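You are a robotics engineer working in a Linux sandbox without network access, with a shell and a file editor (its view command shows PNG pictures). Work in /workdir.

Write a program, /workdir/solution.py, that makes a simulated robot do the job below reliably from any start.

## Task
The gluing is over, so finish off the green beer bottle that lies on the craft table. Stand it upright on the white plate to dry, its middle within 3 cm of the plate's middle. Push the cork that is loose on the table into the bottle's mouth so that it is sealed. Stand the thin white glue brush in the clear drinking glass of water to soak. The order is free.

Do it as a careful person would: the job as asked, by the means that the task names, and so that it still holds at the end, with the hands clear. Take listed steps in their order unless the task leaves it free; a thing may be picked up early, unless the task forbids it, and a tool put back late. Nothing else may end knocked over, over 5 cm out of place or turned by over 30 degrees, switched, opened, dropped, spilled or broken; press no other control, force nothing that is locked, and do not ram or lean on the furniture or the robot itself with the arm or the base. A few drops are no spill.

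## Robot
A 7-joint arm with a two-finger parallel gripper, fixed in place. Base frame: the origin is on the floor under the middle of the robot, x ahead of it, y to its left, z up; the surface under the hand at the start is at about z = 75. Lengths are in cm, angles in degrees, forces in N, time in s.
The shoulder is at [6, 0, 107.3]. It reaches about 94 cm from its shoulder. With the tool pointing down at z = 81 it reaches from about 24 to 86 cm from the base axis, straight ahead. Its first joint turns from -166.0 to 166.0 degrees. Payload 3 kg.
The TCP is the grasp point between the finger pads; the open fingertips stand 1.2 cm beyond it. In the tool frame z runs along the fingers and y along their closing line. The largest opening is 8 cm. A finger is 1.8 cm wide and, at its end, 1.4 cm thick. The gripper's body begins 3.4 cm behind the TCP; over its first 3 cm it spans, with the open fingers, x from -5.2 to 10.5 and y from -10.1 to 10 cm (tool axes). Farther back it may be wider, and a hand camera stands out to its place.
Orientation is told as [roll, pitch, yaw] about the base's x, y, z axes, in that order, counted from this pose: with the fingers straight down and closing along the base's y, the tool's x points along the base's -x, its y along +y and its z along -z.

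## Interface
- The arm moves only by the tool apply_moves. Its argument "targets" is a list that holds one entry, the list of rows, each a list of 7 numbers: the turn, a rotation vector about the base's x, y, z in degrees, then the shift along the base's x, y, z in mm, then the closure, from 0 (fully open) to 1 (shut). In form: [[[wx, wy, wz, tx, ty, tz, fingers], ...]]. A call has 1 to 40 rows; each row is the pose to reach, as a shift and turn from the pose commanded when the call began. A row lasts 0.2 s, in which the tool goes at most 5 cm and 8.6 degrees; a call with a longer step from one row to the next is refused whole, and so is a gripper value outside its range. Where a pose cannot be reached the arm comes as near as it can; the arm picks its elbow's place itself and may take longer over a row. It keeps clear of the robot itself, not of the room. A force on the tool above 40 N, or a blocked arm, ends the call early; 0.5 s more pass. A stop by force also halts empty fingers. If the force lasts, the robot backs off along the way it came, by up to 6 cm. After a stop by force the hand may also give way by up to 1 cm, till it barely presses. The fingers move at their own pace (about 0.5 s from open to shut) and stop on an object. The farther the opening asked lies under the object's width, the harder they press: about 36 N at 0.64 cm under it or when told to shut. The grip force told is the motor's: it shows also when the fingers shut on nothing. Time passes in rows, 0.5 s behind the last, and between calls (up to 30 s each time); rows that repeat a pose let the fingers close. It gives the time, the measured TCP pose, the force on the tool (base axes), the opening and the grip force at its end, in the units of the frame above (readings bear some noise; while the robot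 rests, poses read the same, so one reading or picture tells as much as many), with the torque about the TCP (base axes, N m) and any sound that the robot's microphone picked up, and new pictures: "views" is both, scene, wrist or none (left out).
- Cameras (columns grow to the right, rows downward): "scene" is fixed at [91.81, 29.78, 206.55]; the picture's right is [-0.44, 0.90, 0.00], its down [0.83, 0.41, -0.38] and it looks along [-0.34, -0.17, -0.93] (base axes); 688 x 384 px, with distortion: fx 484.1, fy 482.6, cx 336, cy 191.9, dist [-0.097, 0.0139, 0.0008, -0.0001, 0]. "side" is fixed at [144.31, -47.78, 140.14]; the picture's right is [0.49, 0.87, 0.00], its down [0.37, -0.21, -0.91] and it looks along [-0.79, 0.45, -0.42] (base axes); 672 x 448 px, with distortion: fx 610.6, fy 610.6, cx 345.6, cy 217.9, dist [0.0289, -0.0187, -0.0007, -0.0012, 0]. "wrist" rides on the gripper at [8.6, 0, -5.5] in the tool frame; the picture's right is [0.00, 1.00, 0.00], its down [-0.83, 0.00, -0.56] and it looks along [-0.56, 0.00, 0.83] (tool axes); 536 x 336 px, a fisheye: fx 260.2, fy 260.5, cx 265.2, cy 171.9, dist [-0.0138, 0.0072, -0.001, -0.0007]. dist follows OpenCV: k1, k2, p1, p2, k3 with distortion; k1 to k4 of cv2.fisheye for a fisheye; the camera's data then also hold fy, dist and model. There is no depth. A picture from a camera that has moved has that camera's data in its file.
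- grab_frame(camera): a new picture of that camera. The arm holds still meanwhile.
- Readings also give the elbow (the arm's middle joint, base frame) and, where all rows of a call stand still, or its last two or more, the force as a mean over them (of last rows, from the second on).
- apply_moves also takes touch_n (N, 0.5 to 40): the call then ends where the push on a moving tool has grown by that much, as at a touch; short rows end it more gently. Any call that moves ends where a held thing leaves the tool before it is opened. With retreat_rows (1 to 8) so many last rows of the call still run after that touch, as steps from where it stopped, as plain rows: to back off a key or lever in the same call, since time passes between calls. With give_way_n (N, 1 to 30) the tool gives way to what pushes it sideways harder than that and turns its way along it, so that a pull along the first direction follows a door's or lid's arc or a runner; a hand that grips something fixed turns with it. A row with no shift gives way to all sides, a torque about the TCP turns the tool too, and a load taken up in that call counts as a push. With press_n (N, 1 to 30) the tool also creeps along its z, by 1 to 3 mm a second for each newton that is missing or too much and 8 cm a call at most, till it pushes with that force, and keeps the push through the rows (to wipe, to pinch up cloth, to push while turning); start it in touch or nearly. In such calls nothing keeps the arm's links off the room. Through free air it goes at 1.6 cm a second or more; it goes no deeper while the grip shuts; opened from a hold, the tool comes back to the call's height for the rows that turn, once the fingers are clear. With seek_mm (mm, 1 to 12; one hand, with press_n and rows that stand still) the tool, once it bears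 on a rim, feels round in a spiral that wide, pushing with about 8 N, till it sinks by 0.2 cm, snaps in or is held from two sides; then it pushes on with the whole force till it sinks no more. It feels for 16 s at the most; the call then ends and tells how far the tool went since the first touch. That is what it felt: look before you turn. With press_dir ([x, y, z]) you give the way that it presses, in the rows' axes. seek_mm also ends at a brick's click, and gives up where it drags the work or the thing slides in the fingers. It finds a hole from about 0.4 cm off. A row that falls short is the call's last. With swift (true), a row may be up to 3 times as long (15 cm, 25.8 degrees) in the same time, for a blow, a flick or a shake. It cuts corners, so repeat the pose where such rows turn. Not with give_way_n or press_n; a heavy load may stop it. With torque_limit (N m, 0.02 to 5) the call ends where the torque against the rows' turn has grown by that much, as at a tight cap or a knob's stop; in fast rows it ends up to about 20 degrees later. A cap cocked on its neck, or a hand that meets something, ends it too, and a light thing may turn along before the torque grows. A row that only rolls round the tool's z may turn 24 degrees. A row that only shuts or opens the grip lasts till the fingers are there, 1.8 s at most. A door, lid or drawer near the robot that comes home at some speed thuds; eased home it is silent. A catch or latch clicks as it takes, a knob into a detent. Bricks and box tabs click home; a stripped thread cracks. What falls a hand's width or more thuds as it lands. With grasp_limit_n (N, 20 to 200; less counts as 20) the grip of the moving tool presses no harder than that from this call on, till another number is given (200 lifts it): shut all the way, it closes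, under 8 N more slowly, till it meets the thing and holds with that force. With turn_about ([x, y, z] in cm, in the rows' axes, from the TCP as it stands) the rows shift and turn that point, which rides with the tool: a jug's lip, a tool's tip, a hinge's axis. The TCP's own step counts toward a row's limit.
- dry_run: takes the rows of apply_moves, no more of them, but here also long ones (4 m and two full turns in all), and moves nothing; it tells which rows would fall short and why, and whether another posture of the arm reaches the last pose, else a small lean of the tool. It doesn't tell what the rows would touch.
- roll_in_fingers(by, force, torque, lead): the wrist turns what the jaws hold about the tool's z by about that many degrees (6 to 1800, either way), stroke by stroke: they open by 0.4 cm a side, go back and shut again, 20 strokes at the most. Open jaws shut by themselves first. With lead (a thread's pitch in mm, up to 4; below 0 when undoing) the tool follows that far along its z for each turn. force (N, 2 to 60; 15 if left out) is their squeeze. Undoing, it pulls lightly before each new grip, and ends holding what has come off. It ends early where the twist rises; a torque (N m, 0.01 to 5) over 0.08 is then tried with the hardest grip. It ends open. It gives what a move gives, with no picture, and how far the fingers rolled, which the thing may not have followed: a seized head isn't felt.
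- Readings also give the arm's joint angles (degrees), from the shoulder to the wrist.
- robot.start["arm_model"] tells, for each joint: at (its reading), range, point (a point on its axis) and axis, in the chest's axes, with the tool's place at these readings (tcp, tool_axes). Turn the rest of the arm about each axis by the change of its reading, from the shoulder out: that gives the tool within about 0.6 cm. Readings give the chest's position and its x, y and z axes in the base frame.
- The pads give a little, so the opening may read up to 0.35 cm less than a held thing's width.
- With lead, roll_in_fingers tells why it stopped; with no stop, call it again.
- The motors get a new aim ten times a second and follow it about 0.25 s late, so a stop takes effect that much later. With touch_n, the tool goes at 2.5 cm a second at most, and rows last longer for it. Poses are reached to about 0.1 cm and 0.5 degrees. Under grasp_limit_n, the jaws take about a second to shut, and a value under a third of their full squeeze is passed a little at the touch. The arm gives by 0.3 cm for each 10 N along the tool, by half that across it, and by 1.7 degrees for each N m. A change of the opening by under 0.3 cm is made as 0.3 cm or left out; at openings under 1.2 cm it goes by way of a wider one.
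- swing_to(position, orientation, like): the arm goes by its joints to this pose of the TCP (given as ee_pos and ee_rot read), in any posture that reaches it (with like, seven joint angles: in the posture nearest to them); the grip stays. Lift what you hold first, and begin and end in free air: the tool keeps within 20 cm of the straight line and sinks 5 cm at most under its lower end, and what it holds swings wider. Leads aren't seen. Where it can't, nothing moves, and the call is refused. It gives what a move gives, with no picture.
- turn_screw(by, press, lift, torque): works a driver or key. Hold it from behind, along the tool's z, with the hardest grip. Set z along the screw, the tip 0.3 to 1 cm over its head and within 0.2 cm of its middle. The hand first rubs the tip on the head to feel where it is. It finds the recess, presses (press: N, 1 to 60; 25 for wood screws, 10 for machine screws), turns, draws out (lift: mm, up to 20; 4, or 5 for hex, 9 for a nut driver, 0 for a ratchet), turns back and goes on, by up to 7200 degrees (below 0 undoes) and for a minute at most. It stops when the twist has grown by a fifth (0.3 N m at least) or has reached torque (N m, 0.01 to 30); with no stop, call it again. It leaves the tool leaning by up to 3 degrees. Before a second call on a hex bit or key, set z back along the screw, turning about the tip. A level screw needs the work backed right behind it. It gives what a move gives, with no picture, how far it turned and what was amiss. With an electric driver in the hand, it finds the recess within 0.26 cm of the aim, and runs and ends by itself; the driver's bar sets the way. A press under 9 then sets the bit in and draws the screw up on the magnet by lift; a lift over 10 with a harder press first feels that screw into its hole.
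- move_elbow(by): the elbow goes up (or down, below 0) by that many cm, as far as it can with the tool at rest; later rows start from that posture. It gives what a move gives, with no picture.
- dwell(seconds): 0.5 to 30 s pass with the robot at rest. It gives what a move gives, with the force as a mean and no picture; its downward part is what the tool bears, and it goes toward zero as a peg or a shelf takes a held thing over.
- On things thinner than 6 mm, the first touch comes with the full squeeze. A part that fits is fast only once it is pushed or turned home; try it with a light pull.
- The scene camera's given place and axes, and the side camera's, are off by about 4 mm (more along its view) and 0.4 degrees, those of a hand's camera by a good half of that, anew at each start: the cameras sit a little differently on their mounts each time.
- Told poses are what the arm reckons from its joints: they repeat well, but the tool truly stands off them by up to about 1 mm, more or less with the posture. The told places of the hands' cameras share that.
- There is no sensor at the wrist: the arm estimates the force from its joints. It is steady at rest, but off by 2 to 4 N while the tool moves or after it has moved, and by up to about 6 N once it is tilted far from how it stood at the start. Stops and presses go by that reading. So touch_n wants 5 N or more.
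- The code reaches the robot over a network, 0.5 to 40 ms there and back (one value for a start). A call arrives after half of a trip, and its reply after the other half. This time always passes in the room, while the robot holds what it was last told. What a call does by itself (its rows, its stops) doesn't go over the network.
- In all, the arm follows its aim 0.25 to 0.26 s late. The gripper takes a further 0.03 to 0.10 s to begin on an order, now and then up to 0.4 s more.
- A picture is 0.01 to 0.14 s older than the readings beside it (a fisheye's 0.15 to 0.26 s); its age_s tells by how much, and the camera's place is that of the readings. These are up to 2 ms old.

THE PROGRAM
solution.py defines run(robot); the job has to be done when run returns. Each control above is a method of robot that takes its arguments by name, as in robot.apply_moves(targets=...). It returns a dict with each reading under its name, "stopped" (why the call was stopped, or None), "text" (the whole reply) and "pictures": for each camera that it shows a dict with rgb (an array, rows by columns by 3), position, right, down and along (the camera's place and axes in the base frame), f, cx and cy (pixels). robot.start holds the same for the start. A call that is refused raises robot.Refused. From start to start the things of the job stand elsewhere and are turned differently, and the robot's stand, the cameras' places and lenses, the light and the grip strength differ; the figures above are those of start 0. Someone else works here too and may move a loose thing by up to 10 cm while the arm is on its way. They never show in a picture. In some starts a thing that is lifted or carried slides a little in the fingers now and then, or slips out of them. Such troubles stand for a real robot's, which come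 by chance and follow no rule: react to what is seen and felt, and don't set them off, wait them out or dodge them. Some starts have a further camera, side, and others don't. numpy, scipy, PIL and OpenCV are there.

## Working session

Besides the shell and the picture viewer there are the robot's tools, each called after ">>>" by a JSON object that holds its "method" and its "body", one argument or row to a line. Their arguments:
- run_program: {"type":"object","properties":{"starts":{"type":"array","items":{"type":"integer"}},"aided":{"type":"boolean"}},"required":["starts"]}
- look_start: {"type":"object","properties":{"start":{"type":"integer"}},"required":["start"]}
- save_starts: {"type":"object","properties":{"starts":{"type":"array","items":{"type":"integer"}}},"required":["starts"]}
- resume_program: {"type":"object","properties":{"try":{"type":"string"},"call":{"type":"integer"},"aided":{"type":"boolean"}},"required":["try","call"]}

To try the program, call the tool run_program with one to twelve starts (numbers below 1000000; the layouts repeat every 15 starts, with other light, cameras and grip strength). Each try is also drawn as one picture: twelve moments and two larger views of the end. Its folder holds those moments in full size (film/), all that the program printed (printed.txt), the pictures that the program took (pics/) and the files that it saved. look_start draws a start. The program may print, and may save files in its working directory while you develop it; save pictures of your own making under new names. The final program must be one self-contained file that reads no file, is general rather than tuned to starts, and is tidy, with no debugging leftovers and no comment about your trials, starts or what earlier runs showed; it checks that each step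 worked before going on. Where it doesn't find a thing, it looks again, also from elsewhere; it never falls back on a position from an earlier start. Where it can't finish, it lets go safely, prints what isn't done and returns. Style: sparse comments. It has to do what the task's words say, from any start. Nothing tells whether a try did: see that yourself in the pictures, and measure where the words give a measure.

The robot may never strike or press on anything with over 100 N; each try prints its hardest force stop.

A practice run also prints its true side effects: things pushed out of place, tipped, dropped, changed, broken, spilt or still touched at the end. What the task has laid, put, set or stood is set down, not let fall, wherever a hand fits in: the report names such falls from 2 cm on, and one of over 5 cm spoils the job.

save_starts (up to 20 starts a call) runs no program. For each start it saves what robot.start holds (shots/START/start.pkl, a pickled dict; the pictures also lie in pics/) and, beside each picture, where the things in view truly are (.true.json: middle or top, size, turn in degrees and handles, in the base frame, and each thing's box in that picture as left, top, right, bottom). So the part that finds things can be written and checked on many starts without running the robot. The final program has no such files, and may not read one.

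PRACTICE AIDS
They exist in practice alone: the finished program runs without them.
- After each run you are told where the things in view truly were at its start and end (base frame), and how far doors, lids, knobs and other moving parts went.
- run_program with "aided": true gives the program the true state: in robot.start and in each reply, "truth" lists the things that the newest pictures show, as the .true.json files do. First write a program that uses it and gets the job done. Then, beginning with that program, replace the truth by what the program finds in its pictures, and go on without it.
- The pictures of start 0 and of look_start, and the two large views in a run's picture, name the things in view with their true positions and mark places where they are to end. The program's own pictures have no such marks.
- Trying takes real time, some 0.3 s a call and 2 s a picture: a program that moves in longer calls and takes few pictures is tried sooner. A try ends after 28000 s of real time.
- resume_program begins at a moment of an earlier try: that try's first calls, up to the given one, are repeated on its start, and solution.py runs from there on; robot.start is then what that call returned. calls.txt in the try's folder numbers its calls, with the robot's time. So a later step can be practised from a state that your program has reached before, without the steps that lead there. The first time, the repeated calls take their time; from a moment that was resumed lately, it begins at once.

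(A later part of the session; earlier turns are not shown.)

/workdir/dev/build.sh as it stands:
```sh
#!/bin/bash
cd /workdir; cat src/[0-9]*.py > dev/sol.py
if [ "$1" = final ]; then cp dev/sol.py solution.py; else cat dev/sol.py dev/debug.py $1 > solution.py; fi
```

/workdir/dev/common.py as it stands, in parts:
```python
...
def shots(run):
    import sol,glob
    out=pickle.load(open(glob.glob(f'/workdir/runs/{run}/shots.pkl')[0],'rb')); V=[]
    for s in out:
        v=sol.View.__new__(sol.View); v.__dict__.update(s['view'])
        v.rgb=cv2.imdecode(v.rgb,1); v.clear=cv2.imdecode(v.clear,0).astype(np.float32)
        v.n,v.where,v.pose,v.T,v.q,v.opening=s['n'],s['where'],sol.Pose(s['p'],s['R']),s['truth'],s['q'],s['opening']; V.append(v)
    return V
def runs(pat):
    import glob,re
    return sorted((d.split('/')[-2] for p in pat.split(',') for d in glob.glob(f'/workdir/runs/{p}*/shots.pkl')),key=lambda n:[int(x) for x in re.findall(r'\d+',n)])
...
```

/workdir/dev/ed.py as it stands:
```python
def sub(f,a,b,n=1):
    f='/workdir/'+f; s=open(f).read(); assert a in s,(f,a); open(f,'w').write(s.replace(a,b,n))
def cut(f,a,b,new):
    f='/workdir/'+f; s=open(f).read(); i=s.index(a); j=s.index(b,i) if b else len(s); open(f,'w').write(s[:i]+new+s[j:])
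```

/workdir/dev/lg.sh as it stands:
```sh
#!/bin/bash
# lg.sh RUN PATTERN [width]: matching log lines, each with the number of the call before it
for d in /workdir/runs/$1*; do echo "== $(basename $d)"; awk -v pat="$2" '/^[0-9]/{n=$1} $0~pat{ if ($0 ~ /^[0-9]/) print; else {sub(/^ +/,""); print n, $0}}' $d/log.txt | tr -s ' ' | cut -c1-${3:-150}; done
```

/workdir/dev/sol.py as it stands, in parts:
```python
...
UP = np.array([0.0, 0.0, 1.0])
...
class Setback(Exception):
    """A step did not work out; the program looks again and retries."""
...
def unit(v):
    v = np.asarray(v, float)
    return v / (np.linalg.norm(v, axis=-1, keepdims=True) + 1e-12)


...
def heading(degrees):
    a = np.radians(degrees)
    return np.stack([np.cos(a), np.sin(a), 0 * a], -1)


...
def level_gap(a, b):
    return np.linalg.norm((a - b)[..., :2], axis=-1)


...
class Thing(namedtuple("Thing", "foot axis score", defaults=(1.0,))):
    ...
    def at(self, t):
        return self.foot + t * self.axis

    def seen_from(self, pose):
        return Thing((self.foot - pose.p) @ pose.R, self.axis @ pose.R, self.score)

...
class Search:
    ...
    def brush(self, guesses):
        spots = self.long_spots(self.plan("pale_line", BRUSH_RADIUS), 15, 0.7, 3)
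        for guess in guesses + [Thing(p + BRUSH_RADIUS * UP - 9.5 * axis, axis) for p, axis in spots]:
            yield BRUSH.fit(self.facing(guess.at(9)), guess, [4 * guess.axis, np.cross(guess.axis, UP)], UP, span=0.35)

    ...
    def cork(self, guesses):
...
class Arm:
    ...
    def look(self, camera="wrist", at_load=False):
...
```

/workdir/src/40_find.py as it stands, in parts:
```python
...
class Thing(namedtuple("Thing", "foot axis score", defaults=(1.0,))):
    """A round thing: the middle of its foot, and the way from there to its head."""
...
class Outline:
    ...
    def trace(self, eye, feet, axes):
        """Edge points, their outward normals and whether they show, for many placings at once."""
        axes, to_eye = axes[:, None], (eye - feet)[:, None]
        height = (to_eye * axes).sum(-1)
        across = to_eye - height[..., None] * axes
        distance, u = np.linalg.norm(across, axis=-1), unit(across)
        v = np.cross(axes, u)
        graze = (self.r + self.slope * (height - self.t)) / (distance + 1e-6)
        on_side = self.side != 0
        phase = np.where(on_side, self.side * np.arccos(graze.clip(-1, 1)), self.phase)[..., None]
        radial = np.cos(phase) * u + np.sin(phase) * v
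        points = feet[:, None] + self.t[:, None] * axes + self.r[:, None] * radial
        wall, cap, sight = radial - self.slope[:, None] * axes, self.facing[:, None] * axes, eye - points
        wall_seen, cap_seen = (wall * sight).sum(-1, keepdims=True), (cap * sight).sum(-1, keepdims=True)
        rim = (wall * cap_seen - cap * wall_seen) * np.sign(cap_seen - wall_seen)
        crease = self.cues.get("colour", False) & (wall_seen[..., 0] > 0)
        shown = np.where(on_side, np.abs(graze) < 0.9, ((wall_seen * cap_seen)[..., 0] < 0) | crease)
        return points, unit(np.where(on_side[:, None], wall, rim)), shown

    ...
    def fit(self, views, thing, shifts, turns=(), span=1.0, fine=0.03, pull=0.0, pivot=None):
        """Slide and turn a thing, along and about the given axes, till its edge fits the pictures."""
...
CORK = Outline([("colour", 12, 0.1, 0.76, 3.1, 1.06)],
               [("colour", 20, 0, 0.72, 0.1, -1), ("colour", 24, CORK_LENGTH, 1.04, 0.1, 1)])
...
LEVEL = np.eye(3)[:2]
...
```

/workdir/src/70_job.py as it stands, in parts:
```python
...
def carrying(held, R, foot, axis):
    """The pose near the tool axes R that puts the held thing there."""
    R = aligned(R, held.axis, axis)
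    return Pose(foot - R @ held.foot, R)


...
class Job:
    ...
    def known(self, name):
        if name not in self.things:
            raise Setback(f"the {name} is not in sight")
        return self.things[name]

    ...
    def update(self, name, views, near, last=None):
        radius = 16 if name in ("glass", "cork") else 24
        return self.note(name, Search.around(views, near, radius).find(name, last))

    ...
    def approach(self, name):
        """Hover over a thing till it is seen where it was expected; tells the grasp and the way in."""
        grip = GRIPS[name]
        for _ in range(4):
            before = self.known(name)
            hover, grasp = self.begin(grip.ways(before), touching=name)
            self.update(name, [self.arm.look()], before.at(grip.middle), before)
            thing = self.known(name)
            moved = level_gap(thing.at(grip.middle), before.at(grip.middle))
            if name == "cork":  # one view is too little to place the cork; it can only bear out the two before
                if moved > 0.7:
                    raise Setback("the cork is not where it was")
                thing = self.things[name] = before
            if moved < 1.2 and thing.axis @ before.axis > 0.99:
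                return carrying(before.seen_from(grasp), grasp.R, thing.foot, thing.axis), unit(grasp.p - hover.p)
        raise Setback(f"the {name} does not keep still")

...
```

View /workdir/view/m.png

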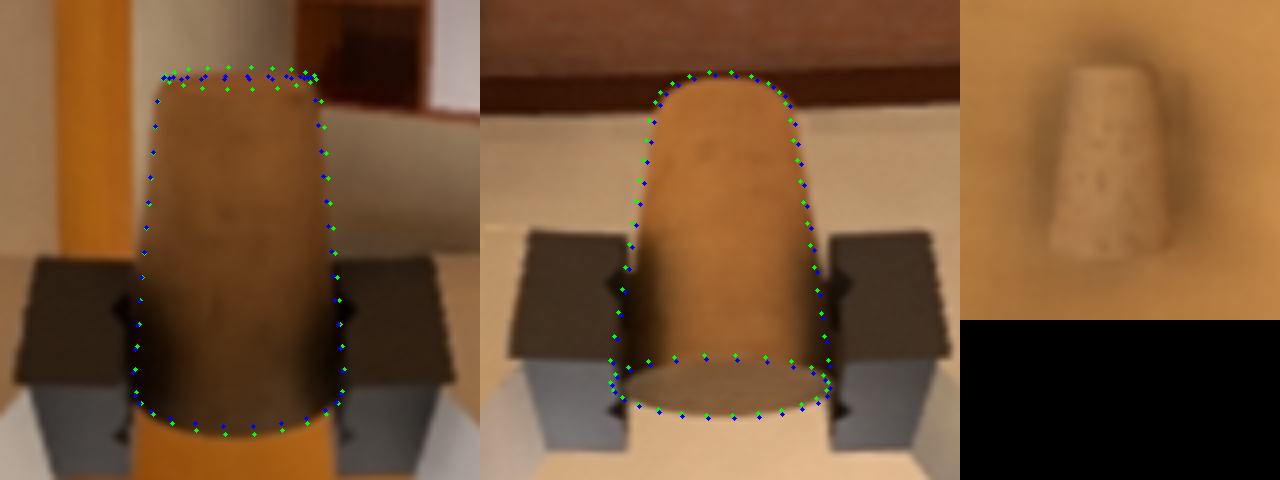

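```bash
cd /workdir/dev; python3 - <<'EOF'
from ed import *
sub('src/40_find.py','self.cues.get("colour", False) & (wall_seen[..., 0] > 0)','self.cues.get("colour", False) & (self.facing > 0) & (wall_seen[..., 0] > 0)')
EOF
bash build.sh; cat > t10.py <<'EOF'
from off import *
for run in runs('008,009,011'):
    V=shots(run)
    for v in V:
        if 'cork' in v.where and 'approach' in v.where:
            c=np.array(v.T['bottle cork']['centre']); ax=UP if c[2]>76.3 else unit([-.96,-.27,.1])
            f=lambda d: CORK.fit([v],Thing(c-1.6*ax+d,ax),LEVEL,span=.15,pull=.2).score
            print(run,'%.2f'%f(0),np.array([f(5*heading(a)) for a in range(0,360,60)]))
EOF
python3 t10.py
```

```text
008_start5 0.00 [0. 0. 0. 0. 0. 0.]
008_start6 0.67 [0.05 0.08 0.11 0.05 0.06 0.04]
008_start6 0.00 [0. 0. 0. 0. 0. 0.]
008_start7 0.50 [0.13 0.15 0.17 0.09 0.12 0.14]
008_start13 0.68 [0.05 0.1  0.1  0.07 0.06 0.06]
009_start5 0.60 [0.13 0.12 0.1  0.11 0.12 0.04]
009_start6 0.69 [0.06 0.07 0.11 0.07 0.06 0.05]
009_start8 0.58 [0.1  0.11 0.19 0.1  0.13 0.14]
009_start9 0.68 [0.08 0.06 0.08 0.07 0.05 0.05]
009_start10 0.53 [0.07 0.09 0.06 0.07 0.11 0.09]
009_start12 0.49 [0.06 0.09 0.13 0.05 0.09 0.12]
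009_start14 0.69 [0.05 0.08 0.1  0.07 0.06 0.05]
011_start6 0.39 [0.06 0.09 0.15 0.05 0.06 0.05]
```

```bash
cd /workdir/dev; python3 - <<'EOF'
from ed import *
f='src/70_job.py'
cut(f,'            self.update(name, [self.arm.look()]','        raise Setback(f"the {name} does not keep','''            views, way_in = [self.arm.look()], unit(grasp.p - hover.p)
            if name == "cork":  # one view is too little to place the cork anew
                if CORK.fit(views, before, LEVEL, span=0.15, pull=0.2).score < 0.25:
                    raise Setback("the cork is not where it was")
                return grasp, way_in
            self.update(name, views, before.at(grip.middle), before)
            thing = self.known(name)
            if level_gap(thing.at(grip.middle), before.at(grip.middle)) < 1.2 and thing.axis @ before.axis > 0.99:
                return carrying(before.seen_from(grasp), grasp.R, thing.foot, thing.axis), way_in
''')
EOF
bash build.sh; cat > sum.sh <<'EOF'
#!/bin/bash
/workdir/dev/lg.sh $1 'TRUTH|INHAND.*[]] ->|stopped in row.*left|limit|REFUSED' 125 | grep -v 'TRUTH glue brush.*83.[567]] yaw\|TRUTH bottle cork.*103.[01]] yaw' | sed 's/ yaw.*tilt/ tilt/' | tr '\n' ';' | sed 's/;==/\n==/g'; echo
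EOF
chmod +x sum.sh
```

```text
(no output)
```

>>> {"method": "run_program", "body": {
  "starts": [45,46,47,48,49,52,56,58],
  "aided": true
}}

```text
start 45: the program ran to its end; ended at 178 s after 119 calls; force stops 0; side effects: none; picture: runs/012_start45/film.png
truly, at the start (base frame, cm): beer bottle middle [41.4, 14.0, 78.7], turned -148.0 degrees; plate top [64.6, 24.3, 75.3], turned 90.0 degrees; glue brush middle [49.3, 33.1, 75.4], turned -110.0 degrees; rinsing glass middle [62.7, -9.6, 80.0], turned 19.0 degrees; small spray bottle trigger middle [39.0, -28.0, 93.0], turned to -0.0 degrees (shut 0.0, open 20.0); blue sand jar lid middle [35.0, -9.5, 82.6], turned 78.0 degrees; red sand jar lid middle [35.8, -19.0, 82.6], turned 87.0 degrees; small spray bottle middle [36.0, -28.5, 86.2], turned -170.0 degrees; funnel middle [47.7, -17.6, 79.1], turned -70.0 degrees; blue sand jar middle [35.0, -9.5, 78.9], turned 78.0 degrees; red sand jar middle [35.8, -19.0, 78.9], turned 87.0 degrees; mixing cup middle [61.5, -19.5, 78.0], turned 90.0 degrees
truly, at the end (base frame, cm): beer bottle middle [65.4, 24.5, 89.3], turned 161.0 degrees; plate top [64.6, 24.3, 75.3], turned 90.0 degrees; glue brush middle [64.1, -8.2, 83.6], turned -136.0 degrees; rinsing glass middle [62.7, -9.6, 80.0], turned 19.0 degrees; bottle cork middle [65.4, 24.5, 102.9], turned 106.0 degrees; plate middle [64.6, 24.3, 76.1], turned 90.0 degrees; yellow sand jar middle [67.5, 3.5, 78.9], turned 82.0 degrees; teaspoon middle [71.0, 40.5, 75.7], turned -176.0 degrees; pink paint tube cap middle [36.5, 37.2, 84.5], turned 37.0 degrees; white paint tube cap middle [37.5, 40.8, 84.6], turned 108.0 degrees; glue jar middle [37.8, 30.3, 79.7], turned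 90.0 degrees; paint bottle cap middle [35.0, 38.7, 85.0], turned 60.0 degrees; paint bottle cap middle [33.9, 40.6, 86.2], turned 110.0 degrees; pink paint tube middle [36.2, 37.6, 80.0], turned 37.0 degrees; glue jar lid middle [37.8, 21.9, 75.6], turned 90.0 degrees; yellow sand jar lid middle [75.5, -2.5, 75.5], turned 90.0 degrees
truly, parts that move: small spray bottle trigger turns from 0 (shut) to 20 (open) degrees: -0 at the start, -0 to -0 on the way, -0 at the end; banding wheel plate turns from 0 (shut) to 360 (open) degrees: -0 at the start, -0 to -0 on the way, -0 at the end; spares drawer slides from 0 (shut) to 95 (open) mm: 0 at the start, 0 to 0 on the way, 0 at the end; dial turns from 0 (shut) to 355 (open) degrees: 0 at the start, 0 to 0 on the way, 0 at the end; tubes drawer slides from 0 (shut) to 95 (open) mm: 0 at the start, 0 to 0 on the way, 0 at the end; sticks drawer slides from 0 (shut) to 95 (open) mm: 0 at the start, 0 to 0 on the way, 0 at the end; corks drawer slides from 0 (shut) to 95 (open) mm: 0 at the start, 0 to 0 on the way, 0 at the end; paper drawer slides from 0 (shut) to 320 (open) mm: 0 at the start, 0 to 0 on the way, 0 at the end
119 Done.
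119 time 177.9 cpu 25

start 46: the program ran to its end; ended at 191 s after 132 calls; force stops 0; side effects: none; picture: runs/012_start46/film.png
truly, at the start (base frame, cm): beer bottle middle [41.4, 14.0, 78.7], turned -148.0 degrees; plate top [64.6, 24.3, 75.3], turned 90.0 degrees; glue brush middle [49.3, 33.2, 75.4], turned -110.0 degrees; rinsing glass middle [61.8, -5.8, 80.0], turned 15.0 degrees; small spray bottle trigger middle [39.0, -28.0, 93.0], turned to -0.0 degrees (shut 0.0, open 20.0); blue sand jar lid middle [35.0, -9.5, 82.6], turned 78.0 degrees; red sand jar lid middle [35.8, -19.0, 82.6], turned 87.0 degrees; blue sand jar middle [35.0, -9.5, 78.9], turned 78.0 degrees; small spray bottle middle [36.0, -28.5, 86.2], turned -170.0 degrees; red sand jar middle [35.8, -19.0, 78.9], turned 87.0 degrees; funnel middle [47.7, -17.6, 79.1], turned -70.0 degrees; mixing cup middle [61.5, -19.5, 78.0], turned 90.0 degrees; banding wheel plate middle [43.5, -40.5, 80.5], turned to -0.0 degrees (shut 0.0, open 360.0)
truly, at the end (base frame, cm): beer bottle middle [64.6, 23.8, 89.3], turned 151.0 degrees; plate top [64.6, 24.3, 75.3], turned 90.0 degrees; glue brush middle [62.7, -4.0, 83.6], turned -118.0 degrees; rinsing glass middle [61.8, -5.8, 80.0], turned 15.0 degrees; bottle cork middle [64.6, 23.8, 102.9], turned 86.0 degrees; plate middle [64.6, 24.3, 76.1], turned 90.0 degrees; yellow sand jar middle [67.5, 3.5, 78.9], turned 82.0 degrees; teaspoon middle [71.0, 40.5, 75.7], turned -176.0 degrees; paint bottle cap middle [35.0, 38.7, 85.0], turned 60.0 degrees; glue jar middle [37.8, 30.4, 79.7], turned 90.0 degrees; paint bottle cap middle [33.9, 40.6, 86.2], turned 110.0 degrees; white paint tube middle [37.0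, 40.7, 80.1], turned 108.0 degrees; glue jar lid middle [37.8, 21.9, 75.6], turned 89.0 degrees; paint bottle middle [35.0, 38.7, 80.4], turned 60.0 degrees; paint bottle middle [33.9, 40.6, 81.0], turned 110.0 degrees
truly, parts that move: small spray bottle trigger turns from 0 (shut) to 20 (open) degrees: -0 at the start, -0 to -0 on the way, -0 at the end; banding wheel plate turns from 0 (shut) to 360 (open) degrees: -0 at the start, -0 to -0 on the way, -0 at the end; spares drawer slides from 0 (shut) to 95 (open) mm: 0 at the start, 0 to 0 on the way, 0 at the end; dial turns from 0 (shut) to 355 (open) degrees: 0 at the start, 0 to 0 on the way, 0 at the end; tubes drawer slides from 0 (shut) to 95 (open) mm: 0 at the start, 0 to 0 on the way, 0 at the end; sticks drawer slides from 0 (shut) to 95 (open) mm: 0 at the start, 0 to 0 on the way, 0 at the end; corks drawer slides from 0 (shut) to 95 (open) mm: 0 at the start, 0 to 0 on the way, 0 at the end
132 Done.
132 time 191.0 cpu 27

start 47: the program ran to its end; ended at 207 s after 144 calls; force stops 1, the hardest at 40 N; side effects: none; picture: runs/012_start47/film.png
truly, at the start (base frame, cm): beer bottle middle [41.4, 19.0, 78.7], turned -148.0 degrees; plate top [64.6, 29.3, 75.3], turned 90.0 degrees; glue brush middle [49.3, 38.2, 75.4], turned -110.0 degrees; rinsing glass middle [64.4, -5.4, 80.0], turned 89.0 degrees; pink paint tube cap middle [36.5, 42.3, 84.5], turned 37.0 degrees; glue jar middle [37.8, 35.4, 79.7], turned 90.0 degrees; paint bottle cap middle [35.0, 43.7, 85.0], turned 60.0 degrees; paint bottle cap middle [33.9, 45.6, 86.2], turned 110.0 degrees; glue jar lid middle [37.8, 26.9, 75.7], turned 89.0 degrees; white paint tube cap middle [37.5, 45.9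, 84.6], turned 108.0 degrees; purple paint tube cap middle [31.5, 43.6, 84.5], turned -67.0 degrees; pink paint tube middle [36.2, 42.6, 80.0], turned 37.0 degrees; paint bottle middle [35.0, 43.7, 80.4], turned 60.0 degrees; white paint tube middle [37.0, 45.7, 80.1], turned 108.0 degrees; purple paint tube middle [32.1, 43.9, 80.1], turned -67.0 degrees; blue sand jar lid middle [35.0, -4.5, 82.6], turned 78.0 degrees
truly, at the end (base frame, cm): beer bottle middle [64.6, 30.0, 89.3], turned 161.0 degrees; plate top [64.6, 29.3, 75.3], turned 90.0 degrees; glue brush middle [63.6, -3.6, 83.6], turned -63.0 degrees; rinsing glass middle [64.4, -5.4, 80.0], turned 89.0 degrees; bottle cork middle [64.6, 30.0, 102.9], turned 107.0 degrees; plate middle [64.6, 29.3, 76.1], turned 90.0 degrees; teaspoon middle [71.0, 45.5, 75.7], turned -176.0 degrees; pink paint tube cap middle [36.5, 42.3, 84.5], turned 37.0 degrees; yellow sand jar middle [67.5, 8.5, 78.9], turned 82.0 degrees; white paint tube cap middle [37.5, 45.9, 84.6], turned 108.0 degrees; paint bottle cap middle [35.0, 43.7, 85.0], turned 60.0 degrees; glue jar middle [37.8, 35.4, 79.7], turned 90.0 degrees; paint bottle cap middle [33.9, 45.6, 86.2], turned 110.0 degrees; pink paint tube middle [36.2, 42.6, 80.0], turned 37.0 degrees; white paint tube middle [37.0, 45.7, 80.1], turned 108.0 degrees; purple paint tube cap middle [31.5, 43.6, 84.5], turned -67.0 degrees
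truly, parts that move: small spray bottle trigger turns from 0 (shut) to 20 (open) degrees: -0 at the start, -0 to -0 on the way, -0 at the end; banding wheel plate turns from 0 (shut) to 360 (open) degrees: -0 at the start, -0 to -0 on the way, -0 at the end; spares drawer slides from 0 (shut) to 95 (open) mm: 0 at the start, 0 to 0 on the way, 0 at the end; tubes drawer slides from 0 (shut) to 95 (open) mm: 0 at the start, 0 to 0 on the way, 0 at the end; sticks drawer slides from 0 (shut) to 95 (open) mm: 0 at the start, 0 to 0 on the way, 0 at the end; dial turns from 0 (shut) to 355 (open) degrees: 0 at the start, 0 to 0 on the way, 0 at the end; corks drawer slides from 0 (shut) to 95 (open) mm: 0 at the start, 0 to 0 on the way, 0 at the end
50 stand_bottle: the fingers missed the bottle
144 Done.
144 time 206.7 cpu 32

start 48: the program ran to its end; ended at 211 s after 143 calls; force stops 0; side effects: glue jar/cap was pushed out of place; picture: runs/012_start48/film.png
truly, at the start (base frame, cm): beer bottle middle [41.4, 24.0, 78.7], turned -148.0 degrees; plate top [64.6, 34.3, 75.3], turned 90.0 degrees; glue brush middle [49.3, 43.1, 75.4], turned -110.0 degrees; rinsing glass middle [59.6, 2.1, 80.0], turned -47.0 degrees; pink paint tube cap middle [36.5, 47.2, 84.5], turned 37.0 degrees; paint bottle cap middle [35.0, 48.7, 85.0], turned 60.0 degrees; paint bottle cap middle [33.9, 50.6, 86.2], turned 110.0 degrees; purple paint tube cap middle [31.5, 48.6, 84.5], turned -67.0 degrees; white paint tube cap middle [37.5, 50.8, 84.6], turned 108.0 degrees; glue jar middle [37.8, 40.3, 79.7], turned 90.0 degrees; pink paint tube middle [36.2, 47.6, 80.0], turned 37.0 degrees; purple paint tube middle [32.1, 48.9, 80.1], turned -67.0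 degrees; glue jar lid middle [37.8, 31.9, 75.7], turned 89.0 degrees; paint bottle middle [35.0, 48.7, 80.4], turned 60.0 degrees; paint bottle middle [33.9, 50.6, 81.0], turned 110.0 degrees; white paint tube middle [37.0, 50.7, 80.1], turned 108.0 degrees
truly, at the end (base frame, cm): beer bottle middle [64.3, 34.8, 89.3], turned -104.0 degrees; plate top [64.6, 34.3, 75.3], turned 90.0 degrees; glue brush middle [58.2, 3.5, 83.6], turned -41.0 degrees; rinsing glass middle [59.6, 2.1, 80.0], turned -47.0 degrees; bottle cork middle [64.3, 34.8, 102.9], turned 111.0 degrees; plate middle [64.6, 34.3, 76.1], turned 90.0 degrees; yellow sand jar middle [67.5, 13.5, 78.9], turned 82.0 degrees; teaspoon middle [71.0, 50.5, 75.7], turned -176.0 degrees; pink paint tube cap middle [36.5, 47.2, 84.5], turned 37.0 degrees; white paint tube cap middle [37.5, 50.8, 84.6], turned 108.0 degrees; glue jar middle [37.9, 40.6, 79.7], turned 90.0 degrees; paint bottle cap middle [35.0, 48.7, 85.0], turned 60.0 degrees; paint bottle cap middle [33.9, 50.6, 86.2], turned 110.0 degrees; pink paint tube middle [36.2, 47.6, 80.0], turned 37.0 degrees; white paint tube middle [37.0, 50.7, 80.1], turned 108.0 degrees; yellow sand jar lid middle [75.5, 7.5, 75.5], turned 90.0 degrees
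truly, parts that move: small spray bottle trigger turns from 0 (shut) to 20 (open) degrees: -0 at the start, -0 to -0 on the way, -0 at the end; banding wheel plate turns from 0 (shut) to 360 (open) degrees: -0 at the start, -0 to -0 on the way, -0 at the end; dial turns from 0 (shut) to 355 (open) degrees: 0 at the start, 0 to 0 on the way, 0 at the end; spares drawer slides from 0 (shut) to 95 (open) mm: 0 at the start, 0 to 0 on the way, 0 at the end; tubes drawer slides from 0 (shut) to 95 (open) mm: 0 at the start, 0 to 0 on the way, 0 at the end; sticks drawer slides from 0 (shut) to 95 (open) mm: 0 at the start, 0 to 0 on the way, 0 at the end; corks drawer slides from 0 (shut) to 95 (open) mm: 0 at the start, 0 to 0 on the way, 0 at the end
52 stand_bottle: it slipped out of the fingers
143 Done.
143 time 210.9 cpu 31

start 49: the program ran to its end; ended at 180 s after 121 calls; force stops 0; side effects: none; picture: runs/012_start49/film.png
truly, at the start (base frame, cm): beer bottle middle [41.4, 14.0, 78.7], turned -148.0 degrees; plate top [73.6, 22.7, 75.3], turned -76.0 degrees; glue brush middle [56.0, 33.1, 75.4], turned -99.0 degrees; rinsing glass middle [59.3, -6.9, 80.0], turned 26.0 degrees; yellow sand jar middle [67.5, 3.5, 78.9], turned 82.0 degrees; blue sand jar lid middle [35.0, -9.5, 82.6], turned 78.0 degrees; small spray bottle trigger middle [39.0, -28.0, 93.0], turned to -0.0 degrees (shut 0.0, open 20.0); funnel middle [47.7, -17.6, 79.1], turned -70.0 degrees; red sand jar lid middle [35.8, -19.0, 82.6], turned 87.0 degrees; mixing cup middle [61.5, -19.5, 78.0], turned 90.0 degrees; blue sand jar middle [35.0, -9.5, 78.9], turned 78.0 degrees; yellow sand jar lid middle [75.5, -2.5, 75.5], turned 90.0 degrees
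truly, at the end (base frame, cm): beer bottle middle [73.7, 22.5, 89.3], turned 41.0 degrees; plate top [73.6, 22.7, 75.3], turned -76.0 degrees; glue brush middle [60.5, -5.3, 83.6], turned -122.0 degrees; rinsing glass middle [59.3, -6.9, 80.0], turned 26.0 degrees; bottle cork middle [73.7, 22.5, 102.9], turned 104.0 degrees; plate middle [73.6, 22.7, 76.1], turned -76.0 degrees; yellow sand jar middle [67.5, 3.5, 78.9], turned 82.0 degrees; teaspoon middle [71.0, 40.5, 75.7], turned -176.0 degrees; yellow sand jar lid middle [75.5, -2.5, 75.5], turned 90.0 degrees
truly, parts that move: small spray bottle trigger turns from 0 (shut) to 20 (open) degrees: -0 at the start, -0 to -0 on the way, -0 at the end; banding wheel plate turns from 0 (shut) to 360 (open) degrees: -0 at the start, -0 to -0 on the way, -0 at the end; spares drawer slides from 0 (shut) to 95 (open) mm: 0 at the start, 0 to 0 on the way, 0 at the end; tubes drawer slides from 0 (shut) to 95 (open) mm: 0 at the start, 0 to 0 on the way, 0 at the end; sticks drawer slides from 0 (shut) to 95 (open) mm: 0 at the start, 0 to 0 on the way, 0 at the end; dial turns from 0 (shut) to 355 (open) degrees: 0 at the start, 0 to 0 on the way, 0 at the end; corks drawer slides from 0 (shut) to 95 (open) mm: 0 at the start, 0 to 0 on the way, 0 at the end
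121 Done.
121 time 180.1 cpu 26

start 52: the program ran to its end; ended at 183 s after 117 calls; force stops 0; side effects: none; picture: runs/012_start52/film.png
truly, at the start (base frame, cm): beer bottle middle [41.4, 19.0, 78.7], turned -148.0 degrees; plate top [64.6, 29.3, 75.3], turned 90.0 degrees; glue brush middle [50.8, 44.1, 75.4], turned 173.0 degrees; rinsing glass middle [63.7, -2.7, 80.0], turned 165.0 degrees; blue sand jar lid middle [35.0, -4.5, 82.6], turned 78.0 degrees; blue sand jar middle [35.0, -4.5, 78.9], turned 78.0 degrees; small spray bottle trigger middle [39.0, -23.0, 93.0], turned to -0.0 degrees (shut 0.0, open 20.0); red sand jar lid middle [35.8, -14.0, 82.6], turned 87.0 degrees; yellow sand jar middle [67.5, 8.5, 78.9], turned 82.0 degrees; funnel middle [47.7, -12.6, 79.1], turned -70.0 degrees; glue jar lid middle [37.8, 26.9, 75.7], turned 89.0 degrees; red sand jar middle [35.8, -14.0, 78.9], turned 87.0 degrees; mixing cup middle [61.5, -14.5, 78.0], turned 90.0 degrees; glue jar middle [37.8, 35.3, 79.7], turned 90.0 degrees; plate middle [64.6, 29.3, 76.1], turned 90.0 degrees; small spray bottle middle [36.0, -23.5, 86.2], turned -170.0 degrees
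truly, at the end (base frame, cm): beer bottle middle [64.6, 29.1, 89.3], turned 151.0 degrees; plate top [64.6, 29.3, 75.3], turned 90.0 degrees; glue brush middle [62.7, -1.0, 83.6], turned -61.0 degrees; rinsing glass middle [63.7, -2.7, 80.0], turned 165.0 degrees; bottle cork middle [64.6, 29.1, 102.9], turned 90.0 degrees; plate middle [64.6, 29.3, 76.1], turned 90.0 degrees; yellow sand jar middle [67.5, 8.5, 78.9], turned 82.0 degrees; teaspoon middle [71.0, 45.5, 75.7], turned -176.0 degrees; white paint tube cap middle [37.5, 45.8, 84.6], turned 108.0 degrees; paint bottle cap middle [35.0, 43.7, 85.0], turned 60.0 degrees; glue jar middle [37.8, 35.3, 79.7], turned 90.0 degrees; paint bottle cap middle [33.9, 45.6, 86.2], turned 110.0 degrees; purple paint tube cap middle [31.5, 43.6, 84.5], turned -67.0 degrees; glue jar lid middle [37.8, 27.0, 75.6], turned 90.0 degrees; paint bottle middle [35.0, 43.7, 80.4], turned 60.0 degrees; paint bottle middle [33.9, 45.6, 81.0], turned 110.0 degrees
truly, parts that move: small spray bottle trigger turns from 0 (shut) to 20 (open) degrees: -0 at the start, -0 to -0 on the way, -0 at the end; banding wheel plate turns from 0 (shut) to 360 (open) degrees: -0 at the start, -0 to -0 on the way, -0 at the end; spares drawer slides from 0 (shut) to 95 (open) mm: 0 at the start, 0 to 0 on the way, 0 at the end; dial turns from 0 (shut) to 355 (open) degrees: 0 at the start, 0 to 0 on the way, 0 at the end
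117 Done.
117 time 183.3 cpu 25

start 56: the program ran to its end; ended at 182 s after 120 calls; force stops 0; side effects: none; picture: runs/012_start56/film.png
truly, at the start (base frame, cm): beer bottle middle [41.4, 24.0, 78.7], turned -148.0 degrees; plate top [70.8, 33.0, 75.3], turned -10.0 degrees; glue brush middle [49.3, 43.1, 75.4], turned -110.0 degrees; rinsing glass middle [60.3, 3.2, 80.0], turned 175.0 degrees; small spray bottle trigger middle [39.0, -18.0, 93.0], turned to -0.0 degrees (shut 0.0, open 20.0); blue sand jar lid middle [35.0, 0.5, 82.6], turned 78.0 degrees; red sand jar lid middle [35.8, -9.0, 82.6], turned 87.0 degrees; funnel middle [47.7, -7.6, 79.1], turned -70.0 degrees; mixing cup middle [61.5, -9.5, 78.0], turned 90.0 degrees; blue sand jar middle [35.0, 0.5, 78.9], turned 78.0 degrees; yellow sand jar middle [67.5, 13.5, 78.9], turned 82.0 degrees; red sand jar middle [35.8, -9.0, 78.9], turned 87.0 degrees; small spray bottle middle [36.0, -18.5, 86.2], turned -170.0 degrees; yellow sand jar lid middle [75.5, 7.5, 75.5], turned 90.0 degrees; sponge middle [74.5, -12.5, 76.6]
truly, at the end (base frame, cm): beer bottle middle [71.1, 32.6, 89.3], turned 111.0 degrees; plate top [70.8, 33.0, 75.3], turned -11.0 degrees; glue brush middle [59.2, 4.9, 83.6], turned -59.0 degrees; rinsing glass middle [60.3, 3.2, 80.0], turned 175.0 degrees; bottle cork middle [71.1, 32.6, 102.9], turned 108.0 degrees; plate middle [70.8, 33.0, 76.1], turned -11.0 degrees; yellow sand jar middle [67.5, 13.5, 78.9], turned 82.0 degrees; teaspoon middle [71.0, 50.5, 75.7], turned -176.0 degrees; yellow sand jar lid middle [75.5, 7.5, 75.5], turned 90.0 degrees; white paint tube cap middle [37.5, 50.8, 84.6], turned 108.0 degrees; glue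 jar middle [37.8, 40.3, 79.7], turned 90.0 degrees
truly, parts that move: small spray bottle trigger turns from 0 (shut) to 20 (open) degrees: -0 at the start, -0 to -0 on the way, -0 at the end; banding wheel plate turns from 0 (shut) to 360 (open) degrees: -0 at the start, -0 to -0 on the way, -0 at the end; dial turns from 0 (shut) to 355 (open) degrees: 0 at the start, 0 to 0 on the way, 0 at the end; spares drawer slides from 0 (shut) to 95 (open) mm: 0 at the start, 0 to 0 on the way, 0 at the end; sticks drawer slides from 0 (shut) to 95 (open) mm: 0 at the start, 0 to 0 on the way, 0 at the end; corks drawer slides from 0 (shut) to 95 (open) mm: 0 at the start, 0 to 0 on the way, 0 at the end; kitchen scale tare button slides from 0 (shut) to 2 (open) mm: -0 at the start, -0 to -0 on the way, -0 at the end
120 Done.
120 time 181.5 cpu 25

start 58: the program ran to its end; ended at 180 s after 116 calls; force stops 0; side effects: none; picture: runs/012_start58/film.png
truly, at the start (base frame, cm): beer bottle middle [41.4, 19.0, 78.7], turned -148.0 degrees; plate top [75.0, 25.6, 75.3], turned -91.0 degrees; glue brush middle [52.0, 44.2, 75.4], turned 150.0 degrees; rinsing glass middle [72.8, -5.5, 80.0], turned -89.0 degrees; paint bottle cap middle [33.9, 45.6, 86.2], turned 110.0 degrees; paint bottle cap middle [35.0, 43.7, 85.0], turned 60.0 degrees; purple paint tube cap middle [31.5, 43.6, 84.5], turned -67.0 degrees; white paint tube cap middle [37.5, 45.8, 84.6], turned 108.0 degrees; pink paint tube cap middle [36.5, 42.2, 84.5], turned 37.0 degrees; purple paint tube middle [32.1, 43.9, 80.1], turned -67.0 degrees; paint bottle middle [33.9, 45.6, 81.0], turned 110.0 degrees; white paint tube middle [37.0, 45.7, 80.1], turned 108.0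 degrees; pink paint tube middle [36.2, 42.6, 80.0], turned 37.0 degrees; paint bottle middle [35.0, 43.7, 80.4], turned 60.0 degrees; flame tin middle [34.5, 44.9, 79.6], turned 90.0 degrees; glue jar middle [37.8, 35.3, 79.7], turned 90.0 degrees
truly, at the end (base frame, cm): beer bottle middle [75.3, 24.8, 89.3], turned 41.0 degrees; plate top [75.0, 25.6, 75.3], turned -91.0 degrees; glue brush middle [73.1, -7.4, 83.6], turned 99.0 degrees; rinsing glass middle [72.8, -5.5, 80.0], turned -89.0 degrees; bottle cork middle [75.3, 24.8, 102.9], turned 102.0 degrees; plate middle [75.0, 25.6, 76.1], turned -91.0 degrees; yellow sand jar middle [67.5, 8.5, 78.9], turned 82.0 degrees; yellow sand jar lid middle [75.5, 2.5, 75.5], turned 90.0 degrees; teaspoon middle [71.0, 45.5, 75.7], turned -176.0 degrees
truly, parts that move: small spray bottle trigger turns from 0 (shut) to 20 (open) degrees: -0 at the start, -0 to -0 on the way, -0 at the end; banding wheel plate turns from 0 (shut) to 360 (open) degrees: -0 at the start, -0 to -0 on the way, -0 at the end; spares drawer slides from 0 (shut) to 95 (open) mm: 0 at the start, 0 to 0 on the way, 0 at the end; dial turns from 0 (shut) to 355 (open) degrees: 0 at the start, 0 to 0 on the way, 0 at the end
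116 Done.
116 time 180.3 cpu 25
```

```bash
cd /workdir; dev/sum.sh 012
```

```text
== 012_start45
== 012_start46
== 012_start47;49 apply t 73.2 [41.74, 18.3, 79.41] [ 0 0 -57] F [-3.9, -0.9, 1.4] M [-0.35 -0.23 -0.04] op 7.99 stopped in row 1: the force;80 INHAND beer bottle [1.19 0.03 0.61] -> [0.69 0.05 0.65] tilt 3;86 TRUTH beer bottle [64.5, 29.6, 89.4] -> [64.6, 30.0, 89.3] tilt 0;116 INHAND bottle cork [ 0.25 -0.03 1.37] -> [ 0.12 -0.02 1.08] tilt 4
== 012_start48;35 INHAND glue brush [4.02 0.06 3.21] -> [4.27 0.05 3.35] tilt 32;52 apply t 77.0 [41.9, 23.22, 86.31] [ 0 0 -58] F [-0.4, 1.4, 0.4] M [-0.01 -0.1 -0.19] op 2.88 stopped in row 4: the held th;52 TRUTH beer bottle [41.4, 24.0, 78.7] -> [42.3, 25.4, 78.8] tilt 90;52 TRUTH glue jar lid [37.8, 31.9, 75.7] -> [36.2, 34.3, 75.6] tilt 180;90 TRUTH beer bottle [64.6, 34.0, 89.5] -> [64.3, 34.8, 89.3] tilt 0
== 012_start49
== 012_start52
== 012_start56
== 012_start58;59 TRUTH beer bottle [75.1, 25.1, 89.4] -> [75.3, 24.8, 89.3] tilt 0;
```

```bash
cd /workdir; ls; ls runs 2>/dev/null | tail -20; wc -l src/*; cat dev/build.sh dev/seg.sh dev/lg.sh dev/sum.sh
```

```text
dev
pics
runs
shots
solution.py
src
start0
view
008_start7
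008_start8
008_start9
009_start10
009_start12
009_start14
009_start5
009_start6
009_start8
009_start9
010_start6
011_start6
012_start45
012_start46
012_start47
012_start48
012_start49
012_start52
012_start56
012_start58
   89 src/10_geom.py
   72 src/20_kin.py
  159 src/30_view.py
  259 src/40_find.py
   73 src/50_room.py
  159 src/60_arm.py
  423 src/70_job.py
 1234 total
#!/bin/bash
cd /workdir; cat src/[0-9]*.py > dev/sol.py
if [ "$1" = final ]; then cp dev/sol.py solution.py; else cat dev/sol.py dev/debug.py $1 > solution.py; fi
#!/bin/bash
# seg.sh RUN FROM TO [exclude] [width]
/workdir/dev/lg.sh $1 '.' 220 | awk -v a=$2 -v b=$3 '$1>=a && $1<=b && !/^==/' | grep -v "${4:-look}" | sed 's/attempt\///; s/\/begin//; s/ M \[.*\] op/ op/; s/: the force.*//; s/ cpu .*//; s/ t [0-9.]* / /' | cut -c1-${5:-150}
#!/bin/bash
# lg.sh RUN PATTERN [width]: matching log lines, each with the number of the call before it
for d in /workdir/runs/$1*; do echo "== $(basename $d)"; awk -v pat="$2" '/^[0-9]/{n=$1} $0~pat{ if ($0 ~ /^[0-9]/) print; else {sub(/^ +/,""); print n, $0}}' $d/log.txt | tr -s ' ' | cut -c1-${3:-150}; done
#!/bin/bash
/workdir/dev/lg.sh $1 'TRUTH|INHAND.*[]] ->|stopped in row.*left|limit|REFUSED' 125 | grep -v 'TRUTH glue brush.*83.[567]] yaw\|TRUTH bottle cork.*103.[01]] yaw' | sed 's/ yaw.*tilt/ tilt/' | tr '\n' ';' | sed 's/;==/\n==/g'; echo
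```

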